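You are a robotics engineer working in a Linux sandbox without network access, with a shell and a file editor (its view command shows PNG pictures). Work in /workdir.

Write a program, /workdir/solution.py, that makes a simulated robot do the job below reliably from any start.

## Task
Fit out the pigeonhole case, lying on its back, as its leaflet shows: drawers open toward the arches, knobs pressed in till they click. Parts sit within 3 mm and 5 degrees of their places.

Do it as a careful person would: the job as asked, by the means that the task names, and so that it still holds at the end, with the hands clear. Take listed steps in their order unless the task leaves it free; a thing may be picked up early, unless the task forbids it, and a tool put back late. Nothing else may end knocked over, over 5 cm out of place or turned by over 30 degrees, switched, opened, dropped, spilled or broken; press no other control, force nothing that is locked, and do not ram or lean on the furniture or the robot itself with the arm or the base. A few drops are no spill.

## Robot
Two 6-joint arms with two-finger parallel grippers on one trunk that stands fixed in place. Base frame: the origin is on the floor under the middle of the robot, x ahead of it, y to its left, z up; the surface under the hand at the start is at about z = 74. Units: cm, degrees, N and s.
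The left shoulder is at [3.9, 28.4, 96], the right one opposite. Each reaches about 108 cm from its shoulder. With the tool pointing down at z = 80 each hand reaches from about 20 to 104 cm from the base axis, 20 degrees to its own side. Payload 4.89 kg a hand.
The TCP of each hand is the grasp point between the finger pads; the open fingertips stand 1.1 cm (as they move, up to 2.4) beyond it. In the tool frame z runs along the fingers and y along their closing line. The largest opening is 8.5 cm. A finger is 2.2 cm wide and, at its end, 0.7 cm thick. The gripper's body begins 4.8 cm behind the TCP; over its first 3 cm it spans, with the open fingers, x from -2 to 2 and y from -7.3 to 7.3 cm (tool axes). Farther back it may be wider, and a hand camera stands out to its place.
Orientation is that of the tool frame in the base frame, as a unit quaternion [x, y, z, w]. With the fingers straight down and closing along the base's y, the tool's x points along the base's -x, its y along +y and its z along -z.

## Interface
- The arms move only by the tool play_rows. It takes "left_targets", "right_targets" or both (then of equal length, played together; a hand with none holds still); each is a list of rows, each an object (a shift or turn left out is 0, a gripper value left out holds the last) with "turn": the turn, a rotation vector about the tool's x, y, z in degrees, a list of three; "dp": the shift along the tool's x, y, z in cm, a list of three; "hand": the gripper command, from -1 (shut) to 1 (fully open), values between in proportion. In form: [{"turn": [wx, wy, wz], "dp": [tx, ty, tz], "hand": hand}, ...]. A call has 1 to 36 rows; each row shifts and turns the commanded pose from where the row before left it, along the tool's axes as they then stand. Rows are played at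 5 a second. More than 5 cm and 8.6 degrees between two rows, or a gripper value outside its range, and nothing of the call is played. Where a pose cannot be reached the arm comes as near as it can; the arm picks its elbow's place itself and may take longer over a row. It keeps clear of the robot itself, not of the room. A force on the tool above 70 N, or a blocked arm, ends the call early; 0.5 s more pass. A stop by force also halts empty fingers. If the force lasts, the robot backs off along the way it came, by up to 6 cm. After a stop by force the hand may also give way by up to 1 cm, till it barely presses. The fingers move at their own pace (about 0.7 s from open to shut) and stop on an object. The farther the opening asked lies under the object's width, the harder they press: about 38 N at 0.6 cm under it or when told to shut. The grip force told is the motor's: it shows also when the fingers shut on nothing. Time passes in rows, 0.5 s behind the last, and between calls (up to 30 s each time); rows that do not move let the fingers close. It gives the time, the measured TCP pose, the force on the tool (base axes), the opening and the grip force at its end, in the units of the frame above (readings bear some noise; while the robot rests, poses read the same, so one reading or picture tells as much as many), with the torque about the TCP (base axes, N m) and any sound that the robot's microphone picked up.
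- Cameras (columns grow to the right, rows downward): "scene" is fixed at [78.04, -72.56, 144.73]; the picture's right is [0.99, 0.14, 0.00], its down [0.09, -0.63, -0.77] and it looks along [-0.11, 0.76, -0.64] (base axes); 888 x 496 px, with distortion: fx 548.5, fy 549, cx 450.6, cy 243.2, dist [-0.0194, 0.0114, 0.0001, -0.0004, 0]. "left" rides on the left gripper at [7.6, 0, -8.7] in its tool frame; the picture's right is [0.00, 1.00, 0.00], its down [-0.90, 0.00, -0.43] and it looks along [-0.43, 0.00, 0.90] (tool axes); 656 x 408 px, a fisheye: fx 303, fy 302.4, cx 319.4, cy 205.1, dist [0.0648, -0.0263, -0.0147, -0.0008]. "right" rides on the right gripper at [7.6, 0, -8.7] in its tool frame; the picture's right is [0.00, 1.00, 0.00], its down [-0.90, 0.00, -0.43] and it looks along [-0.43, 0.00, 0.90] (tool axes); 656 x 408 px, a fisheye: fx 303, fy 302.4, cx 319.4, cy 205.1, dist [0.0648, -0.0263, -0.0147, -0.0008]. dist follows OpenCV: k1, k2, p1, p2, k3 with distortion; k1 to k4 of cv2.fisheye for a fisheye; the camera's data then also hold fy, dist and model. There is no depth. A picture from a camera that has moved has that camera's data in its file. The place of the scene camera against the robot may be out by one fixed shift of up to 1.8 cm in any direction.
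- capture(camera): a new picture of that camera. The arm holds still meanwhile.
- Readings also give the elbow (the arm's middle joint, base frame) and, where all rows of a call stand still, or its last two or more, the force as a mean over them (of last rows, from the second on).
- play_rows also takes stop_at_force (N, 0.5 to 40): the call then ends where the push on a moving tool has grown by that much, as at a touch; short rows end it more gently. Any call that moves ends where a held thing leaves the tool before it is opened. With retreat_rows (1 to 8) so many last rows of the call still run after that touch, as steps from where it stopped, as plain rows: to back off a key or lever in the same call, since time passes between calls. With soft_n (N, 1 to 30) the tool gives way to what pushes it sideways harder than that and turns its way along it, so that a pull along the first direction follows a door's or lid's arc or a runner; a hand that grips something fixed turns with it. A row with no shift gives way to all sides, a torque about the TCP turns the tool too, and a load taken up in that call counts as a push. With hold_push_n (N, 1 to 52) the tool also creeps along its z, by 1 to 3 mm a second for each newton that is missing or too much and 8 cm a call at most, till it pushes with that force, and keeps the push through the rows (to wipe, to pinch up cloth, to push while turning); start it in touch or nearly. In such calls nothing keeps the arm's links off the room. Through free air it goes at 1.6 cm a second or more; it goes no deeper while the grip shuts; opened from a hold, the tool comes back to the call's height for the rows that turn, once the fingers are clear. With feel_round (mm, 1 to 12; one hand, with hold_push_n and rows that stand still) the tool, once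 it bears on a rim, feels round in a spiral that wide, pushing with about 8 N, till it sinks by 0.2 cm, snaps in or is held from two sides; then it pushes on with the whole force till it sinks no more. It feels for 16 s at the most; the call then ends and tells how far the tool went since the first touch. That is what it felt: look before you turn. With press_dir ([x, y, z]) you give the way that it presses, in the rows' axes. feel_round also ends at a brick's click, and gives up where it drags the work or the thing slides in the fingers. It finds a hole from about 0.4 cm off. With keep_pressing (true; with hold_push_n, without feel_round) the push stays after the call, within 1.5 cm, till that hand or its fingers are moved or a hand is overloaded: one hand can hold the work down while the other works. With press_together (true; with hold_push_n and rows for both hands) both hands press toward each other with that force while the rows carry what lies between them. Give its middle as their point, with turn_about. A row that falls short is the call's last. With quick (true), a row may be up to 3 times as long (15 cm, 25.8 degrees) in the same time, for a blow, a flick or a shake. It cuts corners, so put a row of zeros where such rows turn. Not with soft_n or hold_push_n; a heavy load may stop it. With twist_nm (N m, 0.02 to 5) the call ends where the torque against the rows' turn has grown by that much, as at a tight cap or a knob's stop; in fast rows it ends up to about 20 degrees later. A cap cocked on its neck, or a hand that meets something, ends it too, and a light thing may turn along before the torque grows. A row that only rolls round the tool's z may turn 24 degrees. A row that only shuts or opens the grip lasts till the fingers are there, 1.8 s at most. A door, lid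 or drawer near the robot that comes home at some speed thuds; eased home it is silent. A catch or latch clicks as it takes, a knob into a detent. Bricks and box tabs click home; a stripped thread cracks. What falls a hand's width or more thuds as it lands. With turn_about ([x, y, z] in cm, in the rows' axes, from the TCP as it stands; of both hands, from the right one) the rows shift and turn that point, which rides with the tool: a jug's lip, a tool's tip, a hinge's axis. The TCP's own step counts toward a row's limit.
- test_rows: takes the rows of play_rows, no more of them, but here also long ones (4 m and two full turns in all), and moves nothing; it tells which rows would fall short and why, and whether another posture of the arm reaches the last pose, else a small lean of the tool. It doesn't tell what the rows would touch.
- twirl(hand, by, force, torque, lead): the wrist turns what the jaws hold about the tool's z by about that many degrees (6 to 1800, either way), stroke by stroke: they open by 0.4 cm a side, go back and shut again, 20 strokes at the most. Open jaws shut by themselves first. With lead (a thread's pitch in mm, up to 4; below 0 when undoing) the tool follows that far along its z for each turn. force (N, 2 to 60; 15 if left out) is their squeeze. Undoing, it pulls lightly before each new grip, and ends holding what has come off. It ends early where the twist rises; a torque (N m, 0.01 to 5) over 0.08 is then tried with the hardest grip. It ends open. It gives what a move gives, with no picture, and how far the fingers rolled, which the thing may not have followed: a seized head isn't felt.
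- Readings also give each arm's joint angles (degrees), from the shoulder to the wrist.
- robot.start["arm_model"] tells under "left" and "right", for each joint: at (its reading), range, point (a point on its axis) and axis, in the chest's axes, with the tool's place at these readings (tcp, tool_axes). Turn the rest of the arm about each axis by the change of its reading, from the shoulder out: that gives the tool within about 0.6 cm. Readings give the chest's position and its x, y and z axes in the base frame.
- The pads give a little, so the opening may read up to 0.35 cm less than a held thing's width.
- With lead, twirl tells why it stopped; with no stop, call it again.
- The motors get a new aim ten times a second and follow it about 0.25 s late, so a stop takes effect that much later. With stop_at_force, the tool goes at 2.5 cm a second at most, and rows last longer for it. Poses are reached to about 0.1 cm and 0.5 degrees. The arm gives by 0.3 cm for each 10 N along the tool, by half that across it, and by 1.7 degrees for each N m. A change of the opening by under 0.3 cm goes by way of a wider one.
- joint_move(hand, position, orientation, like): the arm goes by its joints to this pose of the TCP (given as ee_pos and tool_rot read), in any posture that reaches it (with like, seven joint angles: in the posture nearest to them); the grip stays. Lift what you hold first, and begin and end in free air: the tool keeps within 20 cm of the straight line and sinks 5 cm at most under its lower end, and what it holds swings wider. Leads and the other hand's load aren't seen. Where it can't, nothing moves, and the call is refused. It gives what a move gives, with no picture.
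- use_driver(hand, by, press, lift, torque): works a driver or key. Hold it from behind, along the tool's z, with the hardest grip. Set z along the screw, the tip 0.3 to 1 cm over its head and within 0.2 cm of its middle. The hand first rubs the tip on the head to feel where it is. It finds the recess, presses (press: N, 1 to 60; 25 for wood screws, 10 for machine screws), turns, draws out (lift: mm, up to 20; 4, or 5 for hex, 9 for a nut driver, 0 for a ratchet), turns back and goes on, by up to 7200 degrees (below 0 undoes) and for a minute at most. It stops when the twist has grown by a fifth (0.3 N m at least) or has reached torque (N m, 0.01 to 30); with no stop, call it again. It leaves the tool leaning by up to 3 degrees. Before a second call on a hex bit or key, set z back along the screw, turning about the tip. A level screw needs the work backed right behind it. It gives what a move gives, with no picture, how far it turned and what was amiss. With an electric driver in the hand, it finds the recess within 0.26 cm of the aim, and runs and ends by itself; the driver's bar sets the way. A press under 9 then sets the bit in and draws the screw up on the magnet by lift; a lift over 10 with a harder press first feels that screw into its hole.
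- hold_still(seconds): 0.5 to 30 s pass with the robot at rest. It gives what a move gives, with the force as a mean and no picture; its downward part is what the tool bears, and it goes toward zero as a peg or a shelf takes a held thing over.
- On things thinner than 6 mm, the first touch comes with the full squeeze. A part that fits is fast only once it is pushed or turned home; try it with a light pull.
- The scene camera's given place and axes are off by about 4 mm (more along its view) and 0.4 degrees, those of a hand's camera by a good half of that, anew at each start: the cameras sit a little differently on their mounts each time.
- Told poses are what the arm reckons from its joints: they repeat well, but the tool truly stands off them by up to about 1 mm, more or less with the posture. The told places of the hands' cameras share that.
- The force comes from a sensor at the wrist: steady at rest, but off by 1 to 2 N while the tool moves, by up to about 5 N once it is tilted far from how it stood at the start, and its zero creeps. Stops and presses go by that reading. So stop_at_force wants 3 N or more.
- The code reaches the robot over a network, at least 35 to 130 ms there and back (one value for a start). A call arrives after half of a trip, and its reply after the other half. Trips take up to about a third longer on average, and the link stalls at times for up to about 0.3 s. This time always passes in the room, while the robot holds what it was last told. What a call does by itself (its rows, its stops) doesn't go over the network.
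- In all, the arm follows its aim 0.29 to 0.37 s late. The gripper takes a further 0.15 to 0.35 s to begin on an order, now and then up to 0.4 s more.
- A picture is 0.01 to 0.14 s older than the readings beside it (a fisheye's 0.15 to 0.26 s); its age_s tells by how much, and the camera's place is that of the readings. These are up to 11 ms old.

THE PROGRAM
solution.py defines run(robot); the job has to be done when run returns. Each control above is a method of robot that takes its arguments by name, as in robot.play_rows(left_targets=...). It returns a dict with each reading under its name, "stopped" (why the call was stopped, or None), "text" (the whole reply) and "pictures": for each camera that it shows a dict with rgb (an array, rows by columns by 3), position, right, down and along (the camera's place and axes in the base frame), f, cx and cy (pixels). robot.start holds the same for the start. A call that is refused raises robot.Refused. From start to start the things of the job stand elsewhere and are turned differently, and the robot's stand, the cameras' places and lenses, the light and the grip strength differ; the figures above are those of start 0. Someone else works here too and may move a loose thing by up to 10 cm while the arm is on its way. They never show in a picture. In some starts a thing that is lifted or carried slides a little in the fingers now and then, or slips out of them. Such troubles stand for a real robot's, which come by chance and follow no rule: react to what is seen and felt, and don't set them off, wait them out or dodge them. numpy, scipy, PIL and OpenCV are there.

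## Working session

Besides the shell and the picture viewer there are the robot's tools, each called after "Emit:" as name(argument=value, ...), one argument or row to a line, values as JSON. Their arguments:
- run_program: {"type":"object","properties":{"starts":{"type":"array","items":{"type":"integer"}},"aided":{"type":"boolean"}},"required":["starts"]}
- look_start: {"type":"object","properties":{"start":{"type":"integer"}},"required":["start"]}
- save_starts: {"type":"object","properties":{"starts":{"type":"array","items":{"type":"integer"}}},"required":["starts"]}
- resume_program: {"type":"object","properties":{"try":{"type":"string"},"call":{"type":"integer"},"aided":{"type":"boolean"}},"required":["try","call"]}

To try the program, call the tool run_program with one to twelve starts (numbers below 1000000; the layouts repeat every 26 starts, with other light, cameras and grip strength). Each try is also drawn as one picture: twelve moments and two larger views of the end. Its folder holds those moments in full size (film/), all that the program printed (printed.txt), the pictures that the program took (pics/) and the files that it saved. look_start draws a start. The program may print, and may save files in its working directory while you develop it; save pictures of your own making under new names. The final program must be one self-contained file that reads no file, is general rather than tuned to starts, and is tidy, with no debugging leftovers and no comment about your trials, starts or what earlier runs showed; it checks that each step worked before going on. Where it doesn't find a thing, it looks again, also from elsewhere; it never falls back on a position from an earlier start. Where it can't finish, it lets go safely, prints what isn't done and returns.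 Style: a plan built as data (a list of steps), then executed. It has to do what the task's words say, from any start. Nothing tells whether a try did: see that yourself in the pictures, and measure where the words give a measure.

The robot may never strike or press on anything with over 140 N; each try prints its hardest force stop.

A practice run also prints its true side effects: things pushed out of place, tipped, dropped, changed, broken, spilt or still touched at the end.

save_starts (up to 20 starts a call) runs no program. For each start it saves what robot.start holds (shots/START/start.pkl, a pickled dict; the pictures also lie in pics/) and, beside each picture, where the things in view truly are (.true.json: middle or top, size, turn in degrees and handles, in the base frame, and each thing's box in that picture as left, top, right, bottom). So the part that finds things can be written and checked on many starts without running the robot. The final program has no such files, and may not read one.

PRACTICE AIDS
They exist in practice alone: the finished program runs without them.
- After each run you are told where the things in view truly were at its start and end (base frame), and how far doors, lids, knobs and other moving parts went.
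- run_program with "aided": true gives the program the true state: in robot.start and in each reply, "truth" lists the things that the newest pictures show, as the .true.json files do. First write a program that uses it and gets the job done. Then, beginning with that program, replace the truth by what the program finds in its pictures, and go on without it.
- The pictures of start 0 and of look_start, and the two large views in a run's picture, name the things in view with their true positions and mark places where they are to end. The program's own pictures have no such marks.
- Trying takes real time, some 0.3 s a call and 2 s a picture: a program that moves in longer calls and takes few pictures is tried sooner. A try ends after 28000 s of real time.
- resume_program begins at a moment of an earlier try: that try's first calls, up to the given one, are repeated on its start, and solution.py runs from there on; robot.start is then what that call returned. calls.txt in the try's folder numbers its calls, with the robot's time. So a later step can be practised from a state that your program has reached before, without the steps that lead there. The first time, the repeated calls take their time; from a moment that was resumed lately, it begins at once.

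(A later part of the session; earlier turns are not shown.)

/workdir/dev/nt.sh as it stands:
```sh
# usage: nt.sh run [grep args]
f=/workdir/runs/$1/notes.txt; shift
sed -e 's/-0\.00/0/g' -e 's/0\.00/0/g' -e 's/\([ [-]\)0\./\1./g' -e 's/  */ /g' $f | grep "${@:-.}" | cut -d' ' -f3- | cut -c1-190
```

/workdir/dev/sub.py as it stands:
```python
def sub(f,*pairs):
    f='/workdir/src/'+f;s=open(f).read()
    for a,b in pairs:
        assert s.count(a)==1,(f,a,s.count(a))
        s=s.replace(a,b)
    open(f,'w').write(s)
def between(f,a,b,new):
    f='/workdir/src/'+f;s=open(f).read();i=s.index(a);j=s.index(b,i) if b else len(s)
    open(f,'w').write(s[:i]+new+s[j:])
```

```bash
cd /workdir
for n in 0 1 6 9; do echo == $n; sh dev/nt.sh 018_start$n "trouble\|rest\|shake\|push\|press\|heard\|EXC" | awk '{ $1=""; printf "%s;", $0}' | sed 's/rest 0 0 0/r/g; s/\[[^]]*\]//g; s/  */ /g; s/> play_rows heard://g' | cut -c1-1500; echo; done
```

```text
== 0
 r -.02; r -.02; shake; r -.02; r .01; r .01; r .02; shake; shake; r 8.26; r -.02; r 1.27; push -.01 ; r 1.31; push .01 ; shake; shake; r 8.28; shake; shake; r 1.33; push .03 ; r 1.24; push 0 ; shake;  snap; r -.14; shake; shake;  snap; r -.13; shake;  snap; r -.14;  snap; r -.08; shake; shake; r .52; push -.06 ; shake; r .48; push -.08 ; shake; r .55; push 0 ; r .48; push -.17 ; r -.02;

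== 1
 r -.04; r -.06; r -.08; r -.01; r .02; r -.01; r 2.56; push -.02 ; r 1.25; push -.13 ; r 1.25; push -.13 ; r 1.23; push -.13 ; r 1.24; push -.15 ;  snap; r -.09;  snap; r -.10;  snap; r -.09;  snap; r -.12; r .46; push -.04 ; shake; r .55; push -.06 ; r .54; push -.04 ; r .55; push .51 ; push .51 ; push .51 ; push .51 ; trouble the valance stands proud;

== 6
 shake; shake; r 8.24; shake; shake; r .05; r -.04; r .01; r -.02; r .02; shake; shake; r .04; shake; r .01; r 1.24; push -.04 ; r 1.25; push -.04 ; r 1.26; push -.04 ; r 1.28; push -.05 ;  snap; r -.12;  snap; r -.10;  snap; r -.12;  snap; r -.14; r .49; push -.04 ; r .51; push -.04 ; r .48; push -.06 ; shake; shake; r .45; push -.04 ; r .06;

== 9
 r -.02; r -.02; shake; r -.01; r -.01; r .02; r .06; shake; r .01; shake; r 1.31; push -.02 ; r 1.28; push -.04 ; r 1.13; push -.03 ; r 1.32; push -.01 ; shake;  snap; r -.13;  snap; r -.12;  snap; r -.11;  snap; r -.11; r .50; push -.03 ; r .51; push .01 ; r .56; push -.02 ; r .49; push -.04 ; shake; r .03;
```

View /workdir/runs/018_start9/film.png

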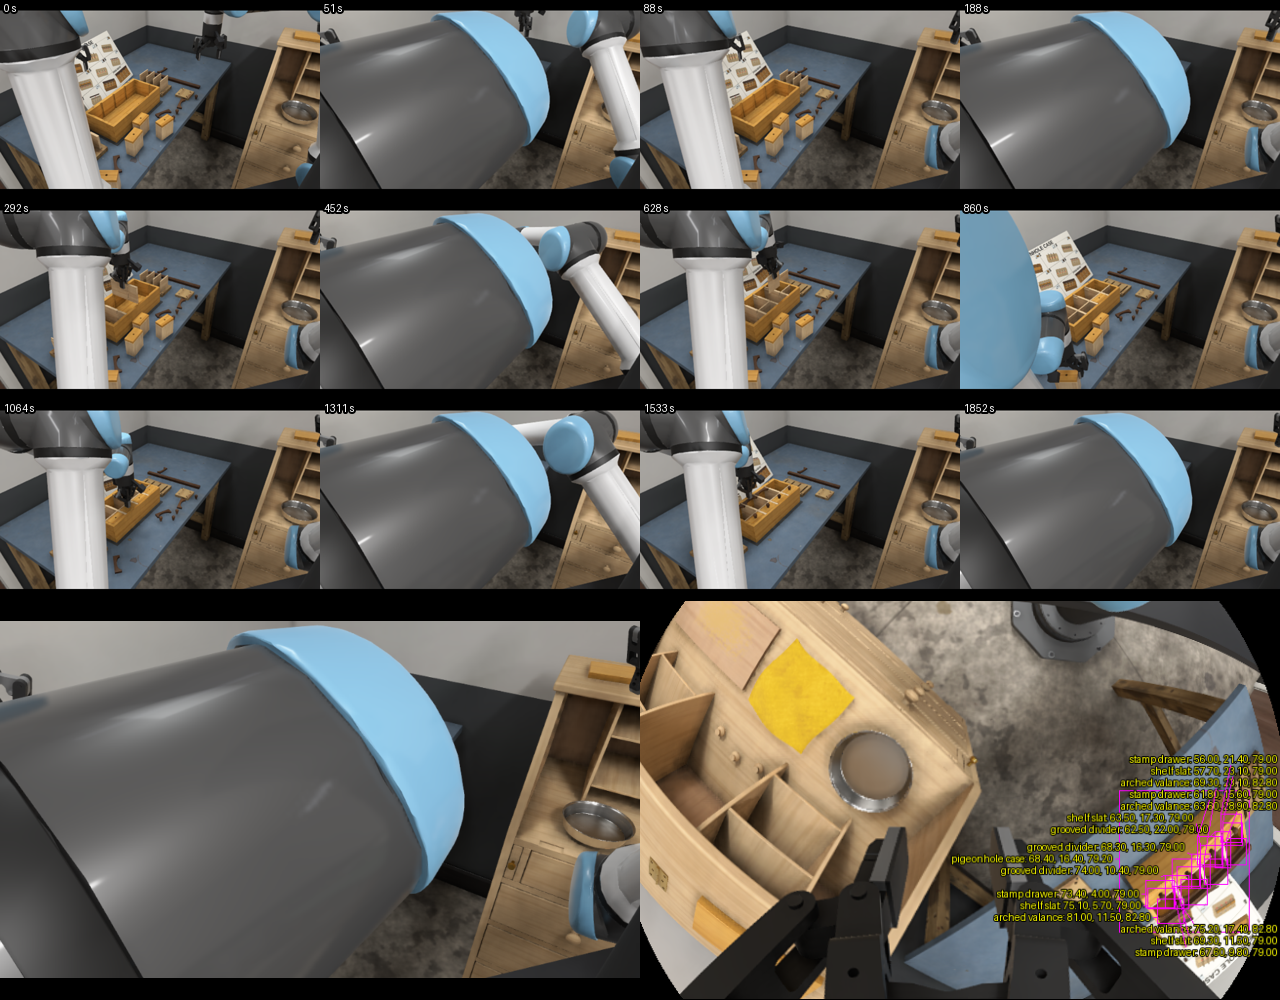

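```bash
cd /workdir; ls; wc -l src/*.py; cat dev/hook.py dev/mk.sh dev/nt.sh; ls runs | tail -20
```

```text
__pycache__
dev
layouts.txt
pics
plotlay.py
runs
shots
solution.py
src
start0
   23 src/00_head.py
   89 src/10_geometry.py
  153 src/20_arm.py
  150 src/30_view.py
  165 src/40_shapes.py
  144 src/50_parts.py
  215 src/60_bench.py
  105 src/70_finder.py
  121 src/75_planner.py
  306 src/80_fitter.py
 1471 total

# ---- dev hook
import pickle as _pickle, time as _time, traceback as _tb, sys as _sys, re as _re
np.set_printoptions(precision=2,suppress=True,linewidth=200)
_LOG=[];_S={'n':0,'t':0,'bench':None,'states':[]}
def _fmt(a):
    if isinstance(a,(float,np.floating)): return f'{a:.2f}'
    if isinstance(a,tuple): return ' '.join(map(_fmt,a))
    if isinstance(a,np.ndarray): return '['+' '.join(f'{x:.2f}' for x in a.ravel())+']'
    if isinstance(a,Grip): return f'G({a.width},{a.yaw},{a.aside},{a.slew})'
    return str(a)
_NF=open('notes.txt','w')
def note(*a): print(f"{_S['t']:.0f}s c{_S['n']} v{len(_LOG)-1}",_fmt(a),flush=True,file=_NF)
def _state(b):
    return dict(things=[(t.kind.name,t.pose.copy(),t.fitted,t.kind.boxes if t.kind.name=='rack' else None) for t in b.things],mounts={a.name:a.mount for a in b.arms},table=b.table,length=b.length,
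        room=b.room,unknown=b.unknown,active=b.active and b.active.name,calibrated=[a.name for a in b.calibrated],call=_S['n'],view=len(_LOG))
_vi=View.__init__
def _init(self,picture,arm):
    _vi(self,picture,arm)
    f=_sys._getframe(1);names=[]
    while f and len(names)<5: names.append(f.f_code.co_name);f=f.f_back
    b=_S['bench']
    _LOG.append(dict(tag='/'.join(names[1:4]),arm=arm.name,hand=arm.pose,opening=arm.opening,mount=arm.mount,time=arm.reply['time'],rgb=cv2.imencode('.png',self.rgb)[1],
        load=arm.load and (arm.load.kind.name,arm.load.pose.copy()),state=b and _state(b),truth=_S.get('truth')))
    self.no=len(_LOG)-1
View.__init__=_init
_bi=Bench.__init__
def _binit(self,robot): _bi(self,robot);_S['bench']=self
Bench.__init__=_binit
class _Robot:
    def __init__(s,r): s.r=r;s.start=r.start;s.Refused=r.Refused
    def __getattr__(s,name):
        def call(**k):
            out=getattr(s.r,name)(**k);_S['n']+=1;_S['t']=out.get('time',_S['t'])
            if name=='capture': _S['truth']=out.get('truth')
            extra=[l for l in out['text'].split('\n') if l.strip() and not _re.match(r'(time|left_|right_|chest|picture)',l.strip())]
            extra=[l.replace("the force on the tool changed by as much as was asked; the commanded pose now lies on the row's line, as far along as the tool got","F") for l in extra if 'joints allow' not in l]
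            if name!='capture' and (extra or out.get('stopped')): note('  >',name,[x for x in k if 'targets' not in x],' | '.join(extra)[:330])
            return out
        return call
_run=run
def run(robot):
    try: _run(_Robot(robot))
    except Exception as e: note('EXC',_tb.format_exc()[-900:]);print('EXC',repr(e))
    note('END')
    _pickle.dump(dict(log=_LOG,end=_state(_S['bench'])),open('log.pkl','wb'))
cd /workdir && cat src/*.py dev/hook.py > solution.py && python -m py_compile solution.py && (python -m pyflakes solution.py 2>/dev/null; true)
# usage: nt.sh run [grep args]
f=/workdir/runs/$1/notes.txt; shift
sed -e 's/-0\.00/0/g' -e 's/0\.00/0/g' -e 's/\([ [-]\)0\./\1./g' -e 's/  */ /g' $f | grep "${@:-.}" | cut -d' ' -f3- | cut -c1-190
013_start21
013_start22
013_start23
013_start24
013_start8
014_start0
014_start3
014_start6
015_start0
016_start0
017_start0
017_start3
017_start5
017_start6
018_start0
018_start1
018_start15
018_start3
018_start6
018_start9
```

```bash
cd /workdir; cat src/80_fitter.py
```

```text
# -------------------------------------------------------------------- fitting the parts

# Ways to try a part that does not go in: along x, along y, and with its ends swung apart.
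NUDGES = [(0, 0, 0), *sorted(itertools.product((0, 1, -1), repeat=3), key=np.linalg.norm)[:19]]
SHAKES = [(0, 0, 1), (0, 0, -1), (0, 1, 0), (0, -1, 0), (1, 0, 0), (-1, 0, 0), (0, 0, 0)]


def nudge(kind, way, size):
    x, y, swing = np.array(way) * size
    return shift(x, y) @ turn(z=np.degrees(swing / max(kind.length / 2, 4.5)))


class Fitter:
    """Works through the plan, one part at a time."""

    def __init__(self, bench):
        self.bench, self.finder, self.planner = bench, Finder(bench), Planner(bench)

    # ---- taking a part up and setting it down

    def pick(self, move):
        """Looks at the part on the way down to it, grips it and lifts it."""
        bench, arm, part, grip = self.bench, move.arm, move.part, move.grip
        kind, others, views = part.kind, bench.boxes(part), []
        if kind is CORNICE and move.place is not None:
            for x in (-13, 13):
                views += bench.look_at(arm, moved(part.pose, (x, 0, 0)), TABLE + 18,
                                       heading(part.pose) + np.array([90, -90, 45, -45, 0, 180]))
        bench.travel(arm, lifted(part.pose @ grip.swing @ move.hold, grip.opening))
        arm.grip(grip.opening)
        for descend in (True, False):
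            views.append(arm.look())
            pose, support = self.finder.measure(views, kind, part.pose, others, 6)
            seen = fit(views[-1:], kind.shape, pose, (0.1, 0.1, 0, 0, 0, 0), others, (3,))[1]
            note("pick", support, seen, as_step(inverse(part.pose) @ pose))
            if min(support, seen) < 0.4:
                raise Trouble(f"the {kind.name} is not where it was")
            part.pose = pose
            grasp = pose @ grip.swing @ move.hold
            if descend:
                near = shift(z=grip.depth + 1.0) @ grasp
                way = line(arm.pose, shift(z=arm.pose[2, 3] - grasp[2, 3]) @ grasp)
                if arm.play(way + line(way[-1], near, 0.5) + line(near, grasp, 0.2), stop_at_force=5):
                    raise Trouble(f"the fingers met something beside the {kind.name}")
        arm.settle(grasp)
        arm.grip(0)
        off = as_step(inverse(grasp) @ arm.pose) * (1, 0, 1, 0, 1, 0)
        self.check_held(move)
        arm.load = Thing(kind, inverse(move.hold @ as_pose(off)))
        bench.things.remove(part)
        note("shut", arm.opening, off, self.in_hand(move, arm.look(), arm.load.pose)[1])
        clear = shift(z=2.5) @ arm.pose
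        arm.play(line(arm.pose, clear, 0.5)
                 + line(clear, lifted(clear, grip.opening, arm.load.boxes), 1.5))
        self.check_held(move)

    @staticmethod
    def holds(move):
        return abs(move.arm.opening + 0.05 - move.grip.width) < 0.35

    def check_held(self, move):
        if not self.holds(move):
            raise Trouble(f"the {move.part.kind.name} is not in the fingers")

    def in_hand(self, move, view, seat):
        """Measures how the part sits between the fingers."""
        kind = move.part.kind
        spread = (0.1, 0.03, 0.05, 1 * (kind is KNOB), 1, 0)
        pose, support = fit([view], kind.shape, view.hand @ seat, spread, self.bench.boxes(),
                            (6, 4, 3, 2), pivot=move.grip.pivot)
        note("held", support, as_step(inverse(view.hand @ seat) @ pose))
        return inverse(view.hand) @ pose, support

    def let_go(self, move, fitted):
        """Opens the fingers and raises them just over the part, which it returns."""
        arm = move.arm
        part = Thing(arm.load.kind, arm.pose @ arm.load.pose, fitted)
        self.bench.things.append(part)
        arm.load = None
        arm.grip(move.grip.opening)
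        arm.move(shift(z=move.grip.depth + 1.5) @ arm.pose, 1.0)
        return part

    def set_down(self, move, spot):
        """Puts the part on the table, or back into its rack."""
        arm, kind = move.arm, move.part.kind
        entry = 1.5 if kind.rack else 0.2
        over = shift(z=entry + 0.8) @ spot @ inverse(arm.load.pose)
        self.bench.travel(arm, lifted(over, move.grip.opening, arm.load.boxes))
        self.check_held(move)
        arm.move(over, 0.5, stop_at_force=5)
        self.feel_in(arm, spot, entry, -0.3)
        self.check_held(move)
        self.let_go(move, False).pose = spot

    # ---- putting it in

    def sight(self, view, place):
        """Measures the case anew, and the parts round a place; returns where the part belongs."""
        bench, case, kind = self.bench, self.bench.case, view.arm.load.kind
        blockers = stack(view.hand @ view.arm.load.boxes,
                         *[thing.boxes for thing in bench.things if thing.kind is KNOB])
        pose, support = fit([view], CASE.shape, case.pose, (0.15, 0.15, 0, 0, 0, 0.4), blockers)
        note("case", support, as_step(inverse(case.pose) @ pose))
        if support < 0.35:
            raise Trouble("the case is not where it was")
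        bench.place_case(pose)
        home = case.pose @ place
        if kind is KNOB:
            front = case.pose @ shift(*place[:2, 3])
            pose, support = fit([view], DRAWER_FRONT, front, (0.1, 0.1, 0, 0, 0, 0.5), blockers, (4, 3, 2))
            note("front", support, as_step(inverse(front) @ pose))
            return shift(*(pose - front)[:3, 3]) @ home
        if kind not in (SLAT, DRAWER, VALANCE):
            return home
        plays = np.zeros((2, 2))        # how the dividers on either side sit in their grooves
        for thing in bench.things:
            aside = moved(inverse(home), thing.pose[:3, 3])[0]
            if thing.kind is DIVIDER and abs(aside) < 5:
                thing.pose, support = fit([view], DIVIDER_EDGE, thing.pose, (0.05, 0.1, 0, 0, 0, 0.2),
                                          blockers, (4, 3, 2))
                x, y, _ = moved(inverse(case.pose), thing.pose[:3, 3])
                plays[int(aside > 0)] = np.clip((x - 8.2 * round(x / 8.2), y + 0.2), -0.12, 0.12)
                note("  divider", support, x, y)
        plays[:, 1] *= 1 if kind is SLAT else 0.5
        return home @ shift(*plays.mean(0)) @ turn(z=np.degrees((plays[1, 1] - plays[0, 1]) / 7.8))

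    @staticmethod
    def feel_in(arm, home, entry, end):
        """Lowers the part from `entry` to `end` over its home, giving way where it is pushed.

        Where it stops short it is shaken a little.  Returns how high it has come to rest.
        """
        kind = arm.load.kind
        foot, aim = (pose @ shift(z=-kind.height) for pose in (arm.load.pose, home))
        arm.settle(shift(z=entry + 0.3) @ aim @ inverse(foot), foot)
        arm.wait()
        free, touched, heights, shakes = arm.wrench, False, [], 0
        for _ in range(70):
            now = arm.pose @ foot
            height = now[2, 3] - aim[2, 3]
            force, torque = np.split(arm.wrench - free, 2)
            firm = 3 if height > entry - 0.5 else 6
            press = max(force[2], 18 * abs(torque @ arm.pose[:3, 1]) * (firm < 6))
            note("   feel", as_step(inverse(aim) @ now), force, torque)
            heights = heights + [height] if press > 0.6 * firm else []
            stalled = len(heights) > 2 and heights[-3] - height < 0.04
            if height < end + 0.05 or (stalled and (shakes > 1 or height < max(end, 0) + 0.15)):
                break
            if stalled:
                note("   shake")
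                shakes, heights = shakes + 1, []
                arm.step(*[now @ nudge(kind, way, 0.1 + 0.06 * shakes) @ inverse(foot)
                           for way in SHAKES for _ in range(2)])
                continue
            touched = touched or press > 1.5 or height < entry - 0.3
            if touched:
                twist = 100 * torque[2] + np.cross(arm.pose[:3, 3] - now[:3, 3], force)[2]
                push = np.r_[force[:2], twist / max(kind.length / 2, 6)]
                goal = shift(*0.025 * (push - push.clip(-0.6, 0.6)).clip(-4, 4)[:2]) @ now
                goal = goal @ nudge(kind, (0, 0, 1), 0.02 * (push - push.clip(-0.8, 0.8)).clip(-2, 2)[2])
            else:
                goal = now @ as_pose(0.7 * as_step(inverse(now) @ shift(z=height) @ aim))
            if max(end, 0) + 0.6 < height < entry - 0.5 and press < 4:
                goal = shift(z=-min(2.5, height - max(end, 0) - 0.3)) @ goal
                arm.play(line(arm.pose, goal @ inverse(foot), 0.3) + [goal @ inverse(foot)] * 2,
                         stop_at_force=8)
            else:
                sink = np.clip(0.03 * (firm + 0.5 - press), -0.05, min(0.12, height - end))
                arm.step(shift(z=-sink) @ goal @ inverse(foot))
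        return height

    def insert(self, move):
        """Brings the part over its place, aims it by sight and feels it in."""
        bench, arm, kind, seat = self.bench, move.arm, move.part.kind, move.arm.load.pose
        turned = turn(z=45 * round((heading(move.goal) - heading(bench.case.pose)) / 45))
        home = bench.case.pose @ move.place @ turned

        def tool(height):
            return shift(z=height) @ home @ inverse(arm.load.pose)

        bench.travel(arm, lifted(tool(kind.entry + 2.5), move.grip.opening, arm.load.boxes))
        for way in [None, *NUDGES]:
            self.check_held(move)
            view = arm.look()
            arm.load.pose = self.in_hand(move, view, seat)[0]
            home = self.sight(view, move.place) @ turned
            if way is None:
                arm.move(tool(kind.entry + 0.7), 0.5, stop_at_force=6)
                continue
            arm.clicked = False
            height = self.feel_in(arm, home @ nudge(kind, way, 0.22), kind.entry, move.proud or -0.3)
            note("rest", way, height)
            if height < move.proud + min(0.3, (kind.entry - move.proud) / 2 - 0.05):
                self.check_held(move)
                return home
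            arm.move(shift(z=kind.entry + 0.7 - height) @ arm.pose, 0.4)
        raise Trouble(f"the {kind.name} does not go in")

    @staticmethod
    def click_in(arm):
        """Presses the knob harder and harder till it clicks."""
        for force in (8, 14, 22, 30):
            if arm.clicked:
                return
            arm.play([arm.pose] * 6, hold_push_n=force, press_dir=(-arm.pose[2, :3]).tolist())
            note("press", force, arm.pose[2, 3], arm.wrench)
        if not arm.clicked:
            raise Trouble("the knob does not click")

    @staticmethod
    def push_home(arm, part, home):
        """Pushes a part down with the shut fingers; returns how far it still stands proud."""
        arm.grip(0)
        corner = shift(1.1 * np.clip(-10 * arm.pose[2, 0], -1, 1), 0, fingertip(0))
        spot = moved(home, part.kind.boxes[0, :3, 3] * (1, 1, 0))
        goal = shift(*spot - (arm.pose @ corner)[:3, 3]) @ arm.pose
        arm.move(shift(z=arm.pose[2, 3] - goal[2, 3]) @ goal)
        for size in (0, 0.15, 0.3, 0.45):
            if size:
                arm.step(*[shift(*home[:3, :2] @ way[:2] * size) @ arm.pose
                           for way in SHAKES[2:] for _ in range(2)])
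            arm.move(shift(z=goal[2, 3] - 0.2 - arm.pose[2, 3]) @ arm.pose, 0.15, stop_at_force=4)
            height = arm.pose[2, 3] - goal[2, 3]
            note("push", height, arm.wrench)
            if height < 0.2:
                break
        arm.move(shift(z=1.5) @ arm.pose, 1.0)
        return height

    def fit_in(self, move):
        arm, kind = move.arm, move.part.kind
        home = self.insert(move)
        if kind is KNOB:
            self.click_in(arm)
        part = self.let_go(move, True)
        height = self.push_home(arm, part, home) if move.proud else 0.0
        note("placed", height, arm.look() is None)
        if height > 0.25:
            part.pose, part.fitted = shift(z=height) @ home, False
            raise Trouble(f"the {kind.name} stands proud")
        part.pose = home

    # ---- one step of the plan

    def withdraw(self, arm):
        arm.move(lifted(arm.pose, arm.opening, arm.load.boxes if arm.load else stack()), 1.5)

    def recover(self, move):
        """After a mishap: empties the hand, and finds again what may have moved."""
        bench, arm, part = self.bench, move.arm, move.part
        if arm.load and self.holds(move):
            self.withdraw(arm)
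            self.set_down(move, part.pose @ move.grip.swing)
            self.withdraw(arm)
            bench.fit_case(bench.case.pose)
            return
        spot = (arm.pose @ arm.load.pose if arm.load else part.pose)[:3, 3]
        lost = arm.load or part in bench.things
        arm.load = None
        arm.grip(move.grip.opening)
        self.withdraw(arm)
        if lost:
            bench.things = [thing for thing in bench.things if thing is not part]
            self.finder.seek(part.kind, spot)

    def work(self, kind, places):
        """Fits a part of this kind in each of the places, and strikes those off."""
        bench, mishaps = self.bench, 0
        self.finder.take_stock(kind)
        while places:
            if not self.finder.loose(kind):
                raise Trouble(f"no {kind.name} was found")
            move = self.planner.plan(self.finder.loose(kind), places)
            note("move", kind.name, move.place is None or move.place[0, 3], move.arm.name, move.part.pose[:3, 3], move.grip, heading(move.hold), np.degrees(np.arcsin(move.hold[2, 0])), move.cost)
            bench.calibrate(move.arm)
            try:
                self.pick(move)
                if move.place is None:
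                    self.set_down(move, move.goal)
                else:
                    self.fit_in(move)
                    places[:] = [place for place in places if place is not move.place]
                self.withdraw(move.arm)
            except Trouble as trouble:
                note("trouble", trouble)
                mishaps += 1
                self.planner.shunned.append(move)
                self.recover(move)
                if mishaps > 5:
                    raise


def run(robot):
    bench = Bench(robot)
    fitter = Fitter(bench)
    steps = [(kind, list(places)) for kind, places in PLAN]
    try:
        bench.explore()
        fitter.finder.take_stock(DIVIDER, SLAT, DRAWER, HOLDER, CORNICE, VALANCE)
        for kind, places in steps:
            fitter.work(kind, places)
    except Trouble as trouble:
        print(f"Stopped: {trouble}.  Not fitted:",
              ", ".join(f"{len(places)} x {kind.name}" for kind, places in steps if places))
    bench.travel(bench.active, bench.active.rest)
```

```bash
cd /workdir; cat src/00_head.py src/10_geometry.py src/20_arm.py src/50_parts.py
```

```text
"""Fits out the pigeonhole case as its leaflet shows.

The hand cameras find the case and the parts.  A list of steps, one for each part in
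the leaflet's order, is then worked through: choose a grasp that suits both ends of the
way, pick the part, measure it in the fingers, feel it into its place and check it.
Lengths are in cm, angles in degrees, forces in N; poses are 4 x 4 matrices.
"""
import functools
import itertools
from dataclasses import dataclass

import cv2
import numpy as np
from scipy.optimize import linear_sum_assignment
from scipy.spatial.transform import Rotation

TABLE = 74.0


class Trouble(Exception):
    """Something did not go as planned."""


# ---------------------------------------------------------------------------- geometry

def shift(x=0.0, y=0.0, z=0.0):
    pose = np.eye(4)
    pose[:3, 3] = x, y, z
    return pose


def turn(x=0.0, y=0.0, z=0.0):
    pose = np.eye(4)
    pose[:3, :3] = cv2.Rodrigues(np.radians([x, y, z]).astype(float))[0]
    return pose


def inverse(pose):
    return np.linalg.inv(pose)


def moved(pose, points):
    return np.asarray(points, float) @ pose[:3, :3].T + pose[:3, 3]


def as_step(pose):
    """A pose as six numbers: its shift and its rotation vector."""
    return np.r_[pose[:3, 3], np.degrees(Rotation.from_matrix(pose[:3, :3]).as_rotvec())]


def as_pose(step):
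    return shift(*step[:3]) @ turn(*step[3:])


def heading(pose):
    return np.degrees(np.arctan2(pose[1, 0], pose[0, 0]))


def distance(a, b):
    return np.linalg.norm(a[:3, 3] - b[:3, 3])


def unit(vectors):
    return vectors / (np.linalg.norm(vectors, axis=-1, keepdims=True) + 1e-12)


def line(start, goal, pace=3.0, spin=6.0):
    """Poses on the straight way to the goal, at most `pace` and `spin` apart."""
    step = as_step(inverse(start) @ goal)
    count = int(np.ceil(max(np.linalg.norm(step[:3]) / pace, np.linalg.norm(step[3:]) / spin, 1)))
    return [start @ as_pose(step * (k + 1) / count) for k in range(count)]


def box(x, y, z):
    """A box, given by its three spans, as the matrix that maps the cube [-1, 1] onto it."""
    low, high = np.array([x, y, z], float).T
    return shift(*(low + high) / 2) @ np.diag([*abs(high - low) / 2, 1])


def stack(*groups):
    return np.concatenate([np.reshape(group, (-1, 4, 4)) for group in (*groups, [])])


def gaps(movers, others, far=6.0):
    """For each of the first boxes, how far it is at least from all others (up to `far`)."""
    least = np.full(len(movers), far)
    size_a, size_b = (np.linalg.norm(b[:, :3, :3], axis=1) for b in (movers, others))
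    span_a, span_b = (abs(b[:, :3, :3]).sum(2) for b in (movers, others))
    apart = abs(others[None, :, :3, 3] - movers[:, None, :3, 3]) - span_a[:, None] - span_b
    i, j = np.nonzero(apart.max(2) < far)
    a, b = movers[i, :3, :3].swapaxes(1, 2), others[j, :3, :3].swapaxes(1, 2)
    dirs_a, dirs_b = a / size_a[i, :, None], b / size_b[j, :, None]
    crossed = unit(np.cross(dirs_a[:, :, None], dirs_b[:, None]).reshape(-1, 9, 3))
    axes = np.concatenate([dirs_a, dirs_b, crossed], 1)
    between = (others[j, :3, 3] - movers[i, :3, 3])[:, None]
    along = abs(axes @ np.concatenate([between, a, b], 1).swapaxes(1, 2))
    room = np.where(abs(axes).sum(2) > 0.9, along[..., 0] - along[..., 1:].sum(2), -far)
    np.minimum.at(least, i, room.max(1))
    return least


def hidden(eye, points, boxes):
    """Which points lie behind one of the boxes, seen from the eye."""
    covered = np.zeros(len(points), bool)
    for into in np.linalg.inv(boxes):
        start, way = moved(into, eye)[:, None], into[:3, :3] @ (points - eye).T + 1e-12
        first, second = (-1 - start) / way, (1 - start) / way
        enter, leave = np.minimum(first, second).max(0), np.maximum(first, second).min(0)
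        covered |= (enter < leave) & (enter < 1) & (leave > 0)
    return covered


# ------------------------------------------------------------------------------- robot

UPPER_ARM, FOREARM, WRIST_SIDE, WRIST_LINK, HAND_LENGTH = 42.5, 39.2, 13.4, 10.0, 24.2
JOINT_LOW = np.array([-150, -60, 12, -75, 25, -171])
JOINT_HIGH = np.array([150, 105, 157, 40, 155, 171])
WIDE_OPEN = 8.5


def down(x, y, z, yaw=0.0, lean=0.0):
    """The fingers point down, the camera looks toward `yaw`; `lean` tips them that way."""
    return shift(x, y, z) @ turn(z=yaw) @ turn(y=180 - lean)


def fingertip(opening):
    """How far the fingertips stand beyond the tool point."""
    return np.sqrt(5.7 ** 2 - (opening / 2 - 0.6) ** 2) - 3.268


@functools.lru_cache(maxsize=None)
def hand_boxes(opening):
    """The gripper in the tool frame: two fingertips, two fingers, links, body, camera."""
    half, end = opening / 2, fingertip(opening)
    elbow = np.array([half + 3.1, end - 4.1])
    knuckle = np.array([6.2 + 0.07 * opening, -5.8 - 0.3 * opening])
    dy, dz = knuckle - elbow
    link = (shift(0, *elbow) @ turn(x=np.degrees(np.arctan2(dz, dy)))
            @ box((-2, 2), (0, np.hypot(dy, dz)), (-2, 0)))
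    side = stack(box((-1.1, 1.1), (half, half + 0.8), (end - 0.7, end)),
                 box((-1.1, 1.1), (half, half + 1.25), (end - 3.8, end - 0.7)),
                 box((-2, 2), (half, half + 3.1), (-8.5, end - 3.8)), link)
    return stack(np.stack([side, np.diag([1, -1, 1, 1]) @ side], 1),
                 box((-2, 2), (-3.9, 3.9), (-8.5, -4.8)),
                 box((-3.8, 3.8), (-3.8, 3.8), (-HAND_LENGTH - 5, -8.3)),
                 box((-5.7, 10.3), (-2, 2), (-11.8, -7.9)))


class Arm:
    """One arm with its gripper and camera."""

    def __init__(self, robot, name):
        self.robot, self.name = robot, name
        self.side = 1 if name == "left" else -1
        self.base = np.array(robot.start["chest position"]) + [6.0, 42.0 * self.side, 0.0]
        self.clicked = False
        self.read(robot.start)
        self.mount = inverse(self.pose) @ View.told_pose(robot.start["pictures"][name])
        self.rest = down(self.base[0] + 30, self.base[1] + 4 * self.side, TABLE + 44)
        self.load = None        # the part in the fingers, with its pose in the tool's frame

    def read(self, reply):
        self.reply = reply
        self.clicked |= any(sound in reply["text"] for sound in ("snap", "click"))
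        self.pose = shift(*reply[self.name + "_ee_pos"])
        self.pose[:3, :3] = Rotation.from_quat(reply[self.name + "_tool_rot"]).as_matrix()
        self.opening = reply[self.name + "_grip_width"]
        self.wrench = np.r_[reply[self.name + "_ft_force"], reply[self.name + "_wrist_torque"]]

    def joints(self, pose):
        """Swing, shoulder, elbow, pitch, side tilt and roll for a pose; None if out of reach."""
        x, _, z, point = pose[:3].T
        wrist = point - HAND_LENGTH * z - self.base
        radius = np.hypot(*wrist[:2])
        if radius <= WRIST_SIDE:
            return None
        swing = np.arctan2(wrist[1], wrist[0]) + np.arcsin(WRIST_SIDE * self.side / radius)
        out = np.array([np.cos(swing), np.sin(swing), 0])
        pitch = np.arctan2(-z @ out, -z[2])
        tilt = np.arccos(self.side * (z[0] * out[1] - z[1] * out[0]))
        link = np.cos(pitch) * out - [0, 0, np.sin(pitch)]
        ahead, up = (wrist - WRIST_LINK * link) @ out, (wrist - WRIST_LINK * link)[2]
        bend = (ahead ** 2 + up ** 2 - UPPER_ARM ** 2 - FOREARM ** 2) / (2 * UPPER_ARM * FOREARM)
        if abs(bend) > 1:
            return None
        elbow = np.arccos(bend)
        shoulder = np.arctan2(ahead, up) - np.arctan2(FOREARM * np.sin(elbow),
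                                                      UPPER_ARM + FOREARM * bend)
        roll = np.arctan2(link @ pose[:3, 1], -link @ x)
        return np.degrees([swing, shoulder, elbow, pitch, tilt, roll])

    def reaches(self, pose):
        joints = self.joints(pose)
        return joints is not None and bool(np.all((joints > JOINT_LOW) & (joints < JOINT_HIGH)))

    def frames(self, joints):
        """The frames of the forearm's end, the wrist and the tool."""
        swing, shoulder, elbow, pitch, tilt, roll = joints
        forearm = (shift(*self.base) @ turn(z=swing) @ turn(y=shoulder) @ shift(z=UPPER_ARM)
                   @ turn(y=elbow) @ shift(z=FOREARM))
        wrist = forearm @ turn(y=pitch - shoulder - elbow) @ shift(y=-WRIST_SIDE * self.side)
        tool = (wrist @ shift(WRIST_LINK) @ turn(x=self.side * (tilt - 90)) @ turn(y=180)
                @ turn(z=roll) @ shift(z=HAND_LENGTH))
        return forearm, wrist, tool

    def link_boxes(self, pose):
        forearm, wrist, _ = self.frames(self.joints(pose))
        return stack(forearm @ box((-4.5, 4.5), (-5.5, 5.5), (-FOREARM, 4.5)),
                     wrist @ box((-5.5, WRIST_LINK), (-4.5, 4.5), (-4.5, 4.5)),
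                     wrist @ box((-4.5, 4.5), (0, WRIST_SIDE * self.side), (-4.5, 4.5)))

    def boxes(self, pose, opening):
        return stack(pose @ hand_boxes(round(opening, 1)), self.link_boxes(pose))

    def swept(self, start, goal):
        """Poses one row apart on the joints' straight way, slow at both ends."""
        first, last = self.joints(start), self.joints(goal)
        fine = [self.frames(first + (last - first) * t)[2] for t in np.linspace(0, 1, 9)]
        steps = np.array([as_step(inverse(a) @ b) for a, b in zip(fine, fine[1:])])
        count = 8 * max(np.linalg.norm(steps[:, :3], axis=1).max() / 3.2,
                        np.linalg.norm(steps[:, 3:], axis=1).max() / 6.0)
        count = int(np.ceil(count)) + 1
        even = np.arange(1, count + 1) / count
        eased = even - 0.25 * np.sin(2 * np.pi * even) / (2 * np.pi)
        return [self.frames(first + (last - first) * t)[2] for t in eased]

    def play(self, poses, opening=None, **options):
        """Moves through the poses; returns why it stopped early, if it did."""
        steps = [as_step(inverse(a) @ b) for a, b in zip([self.pose, *poses], poses)]
        rows = [{"dp": step[:3].tolist(), "turn": step[3:].tolist()} for step in steps]
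        if opening is not None:
            rows[0]["hand"] = float(np.clip(2 * opening / WIDE_OPEN - 1, -1, 1))
        for first in range(0, len(rows), 36):
            self.read(self.robot.play_rows(**{self.name + "_targets": rows[first:first + 36]},
                                           **options))
            if self.reply["stopped"]:
                break
        return self.reply["stopped"]

    def move(self, goal, pace=3.0, **options):
        return self.play(line(self.pose, goal, pace), **options)

    def step(self, *poses):
        """Moves and then rests for a moment, which steadies the force that is read."""
        self.play([*poses, poses[-1], poses[-1]])

    def settle(self, goal, point=np.eye(4)):
        """Takes out what friction in the joints has left of a point's way to its goal."""
        for _ in range(5):
            left = as_step(inverse(self.pose @ point) @ goal @ point)
            if np.linalg.norm(left[:3]) < 0.05 and np.linalg.norm(left[3:]) < 0.25:
                break
            self.move(self.pose @ point @ as_pose(0.8 * left) @ inverse(point))

    def grip(self, opening):
        self.play([self.pose], opening)

    def wait(self, seconds=0.5):
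        self.read(self.robot.hold_still(seconds=seconds))

    def look(self):
        self.wait()
        return View(self.robot.capture(camera=self.name)["pictures"][self.name], self)


# --------------------------------------------------------------- the case and its parts
# In the case's frame, y points from the drawers to the arches.

RIM = TABLE + 9.3
TABLE_DEPTH = 70
GROOVES = (-8.2, 0.0, 8.2)
BAYS = (-12.3, -4.1, 4.1, 12.3)


@dataclass(eq=False)
class Kind:
    """A kind of thing: its shape, how it looks on the table and how it may be held."""
    name: str
    shape: object
    boxes: np.ndarray
    top: float = 0.0            # the height of its top where it waits
    colour: object = None
    score: float = 0.0          # the least match that counts as found
    count: int = 1
    period: int = 180           # turned by this much it is the same again
    rack: tuple = None          # the size of the rack that it waits in
    grips: tuple = ()
    entry: float = 0.0          # how far over its place it first meets the case
    flush: bool = False         # its place has no room for the fingers
    widest: float = 0.0         # how far below its top its outline is widest

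    @property
    def height(self):
        return 2 * self.boxes[:, 2, 2].max()

    @property
    def length(self):
        return 2 * self.boxes[0, :2, :2].max()


@dataclass(eq=False)
class Thing:
    kind: Kind
    pose: np.ndarray
    fitted: bool = False

    @property
    def boxes(self):
        return self.pose @ self.kind.boxes


@dataclass
class Grip:
    """How the fingertips take a part: across `width`, along the part's y turned by `yaw`."""
    width: float
    depth: float
    yaw: float = 0.0
    aside: float = 0.0          # off the part's middle, across the closing line
    along: float = 0.0          # off the part's middle, along the closing line
    cost: float = 0.0
    slew: float = 0.0           # the fingers come askew by this much and turn the part as they shut

    @property
    def opening(self):
        return min(WIDE_OPEN, self.width + 1.4 + abs(self.slew) / 15)

    @property
    def pivot(self):
        """The middle of the pads in the part's frame, with y along the closing line."""
        return turn(z=self.yaw) @ shift(self.aside, self.along, -self.depth / 2)

    @property
    def swing(self):
        """How the part moves as the fingers shut."""
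        return self.pivot @ turn(z=self.slew) @ inverse(self.pivot)

    def hold(self, flip, lean):
        """The tool's pose in the part's frame; leant, the fingertips' corners keep the depth."""
        ahead = 1.1 * np.sin(np.radians(lean))
        return (self.pivot @ turn(z=flip) @ down(ahead, 0, abs(ahead) - self.depth / 2, lean=lean)
                @ shift(z=-fingertip(self.width)))


def block(width, depth, height, x=0.0, y=0.0, top=0.0):
    return box((x - width / 2, x + width / 2), (y - depth / 2, y + depth / 2), (top - height, top))


def plain(name, width, depth, height, light=True, **facts):
    return Kind(name, Prism([rectangle(width, depth)], height, light=light),
                stack(block(width, depth, height)), **facts)


CASE_OPENING = mirrored([
    (0.55, -7.6), (0.55, -7.2), (7.65, -7.2), (7.65, -7.6), (8.75, -7.6), (8.75, -7.2),
    (15.9, -7.2), (15.9, -3.2), (16.2, -3.2), (16.2, -2.5), (15.9, -2.5), (15.9, 4.15),
    (16.2, 4.15), (16.2, 6.8), (8.75, 6.8), (8.75, 7.2), (7.65, 7.2), (7.65, 6.8),
    (0.55, 6.8), (0.55, 7.2)])
DIVIDER_TOP = mirrored([(0.5, -7.3), (0.5, -3.0), (0.2, -3.0), (0.2, -2.3), (0.5, -2.3),
                        (0.5, 4.3), (0.2, 4.3), (0.2, 7.3)])
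ARCH = [(3.1 * np.cos(angle), 1.3 * np.sin(angle) - 1.3) for angle in np.radians(range(84, 0, -13))]
VALANCE_TOP = mirrored([*ARCH, (3.13, -1.3), (3.85, -1.3), (3.85, 1.3)])
KNOB_RINGS = [(0.53, 0), (0.8, -0.45), (0.79, -0.75), (0.78, -1.04), (0.65, -1.32), (0.58, -1.8),
              (0.58, -2.0), (0.25, -2.63)]

HOLE = [(0.35 * np.cos(angle), -0.35 * np.sin(angle)) for angle in np.radians(range(0, 360, 36))]
DIVIDER_EDGE = Prism([DIVIDER_TOP], 0, 0.2)
DRAWER_FRONT = Prism([rectangle(7, 3.8), np.array(HOLE)], 0, 0.8)

CASE = Kind("case", Prism([rectangle(34, 16.8), CASE_OPENING[::-1]], 0, 0.4),
            stack(block(34, 1.2, 9, y=-7.8), block(34, 1.6, 9, y=7.6),
                  block(1.1, 16.8, 9, x=-16.45), block(1.1, 16.8, 9, x=16.45),
                  block(34, 16.8, 0.5, top=-8.5),
                  *[block(0.5, 0.5, 0.8, x, 7.6, 0.8) for x in (-12.3, 12.3)]))
LEAFLET = Kind("leaflet", None, stack(turn(x=60) @ box((-22, 22), (0, 31), (-1, 0.5)),
                                      box((-22, 22), (14, 24), (0, 24))))
HOLDER = plain("knob holder", 7.8, 7.8, 1.4, top=1.4, colour=lit_wood, score=0.33, period=90)
DIVIDER = Kind("divider", Prism([DIVIDER_TOP], 8.5), stack(block(1, 14.6, 8.5)),
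               top=8.9, colour=lit_wood, score=0.38, count=3, period=360, rack=(14.1, 17.6),
               grips=[Grip(1.0, 2.6, 90, aside, cost=abs(aside) / 3) for aside in (0, -4, 4)],
               entry=8.5)
SLAT = plain("slat", 7.7, 0.6, 8.5, top=8.9, colour=lit_wood, score=0.4, count=4,
             rack=(10.7, 17.1), grips=(Grip(0.6, 2.6),), entry=8.5)
DRAWER = plain("drawer", 7.0, 3.8, 8.5, top=8.5, colour=lit_wood, score=0.3, count=4, period=360,
               grips=(Grip(7.0, 1.3, 90), Grip(3.8, 1.1, cost=1)), entry=8.5, flush=True)
KNOB = Kind("knob", Turned(KNOB_RINGS), stack(block(1.5, 1.5, 2.0), block(0.5, 0.5, 2.7)),
            top=2.7, colour=walnut, score=0.95, count=4, period=15, widest=0.6,
            grips=[Grip(1.6, 1.5, yaw, aside, cost=3 * abs(aside))
                   for aside in (0, -0.45, 0.45) for yaw in range(0, 180, 15)], entry=0.7)
VALANCE = Kind("valance", Prism([VALANCE_TOP], 0.9, 0.2, light=False),
               stack(block(7.7, 1.3, 0.9, y=0.65), *[block(1.5, 2.6, 0.9, x) for x in (-3.1, 3.1)]),
               top=0.9, colour=walnut, score=1.0, count=4, period=360,
               grips=(Grip(1.3, 0.5, along=0.65), Grip(7.7, 0.5, 90),
                      *[Grip(2.6, 0.5, aside=x, cost=1.5) for x in (-3.3, 3.3)],
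                      *[Grip(7.7, 0.5, 90, aside=y, cost=3) for y in (-0.9, 0.9)]),
               entry=0.9, flush=True)
CORNICE = plain("cornice", 34.6, 2.15, 1.4, light=False, top=1.4, colour=walnut, score=0.85,
                grips=[Grip(2.15, 1.05, aside=x, cost=abs(x) / 2 + abs(slew) / 6, slew=slew)
                       for x in (0, -4, 4, -8, 8, -13, 13) for slew in (0, -20, 20, -35, 35)],
                entry=0.8)

# The leaflet's steps: a kind of part, and where the tops of these parts belong in the case.
PLAN = [(DIVIDER, [shift(x, -0.24) for x in GROOVES]),
        (SLAT, [shift(x, -2.85) for x in BAYS]),
        (DRAWER, [shift(x, -5.2) for x in BAYS]),
        (KNOB, [shift(x, -5.2, 2.0) for x in BAYS]),
        (VALANCE, [shift(x, 5.45) for x in BAYS]),
        (CORNICE, [shift(0, 7.6, 1.4)])]
```

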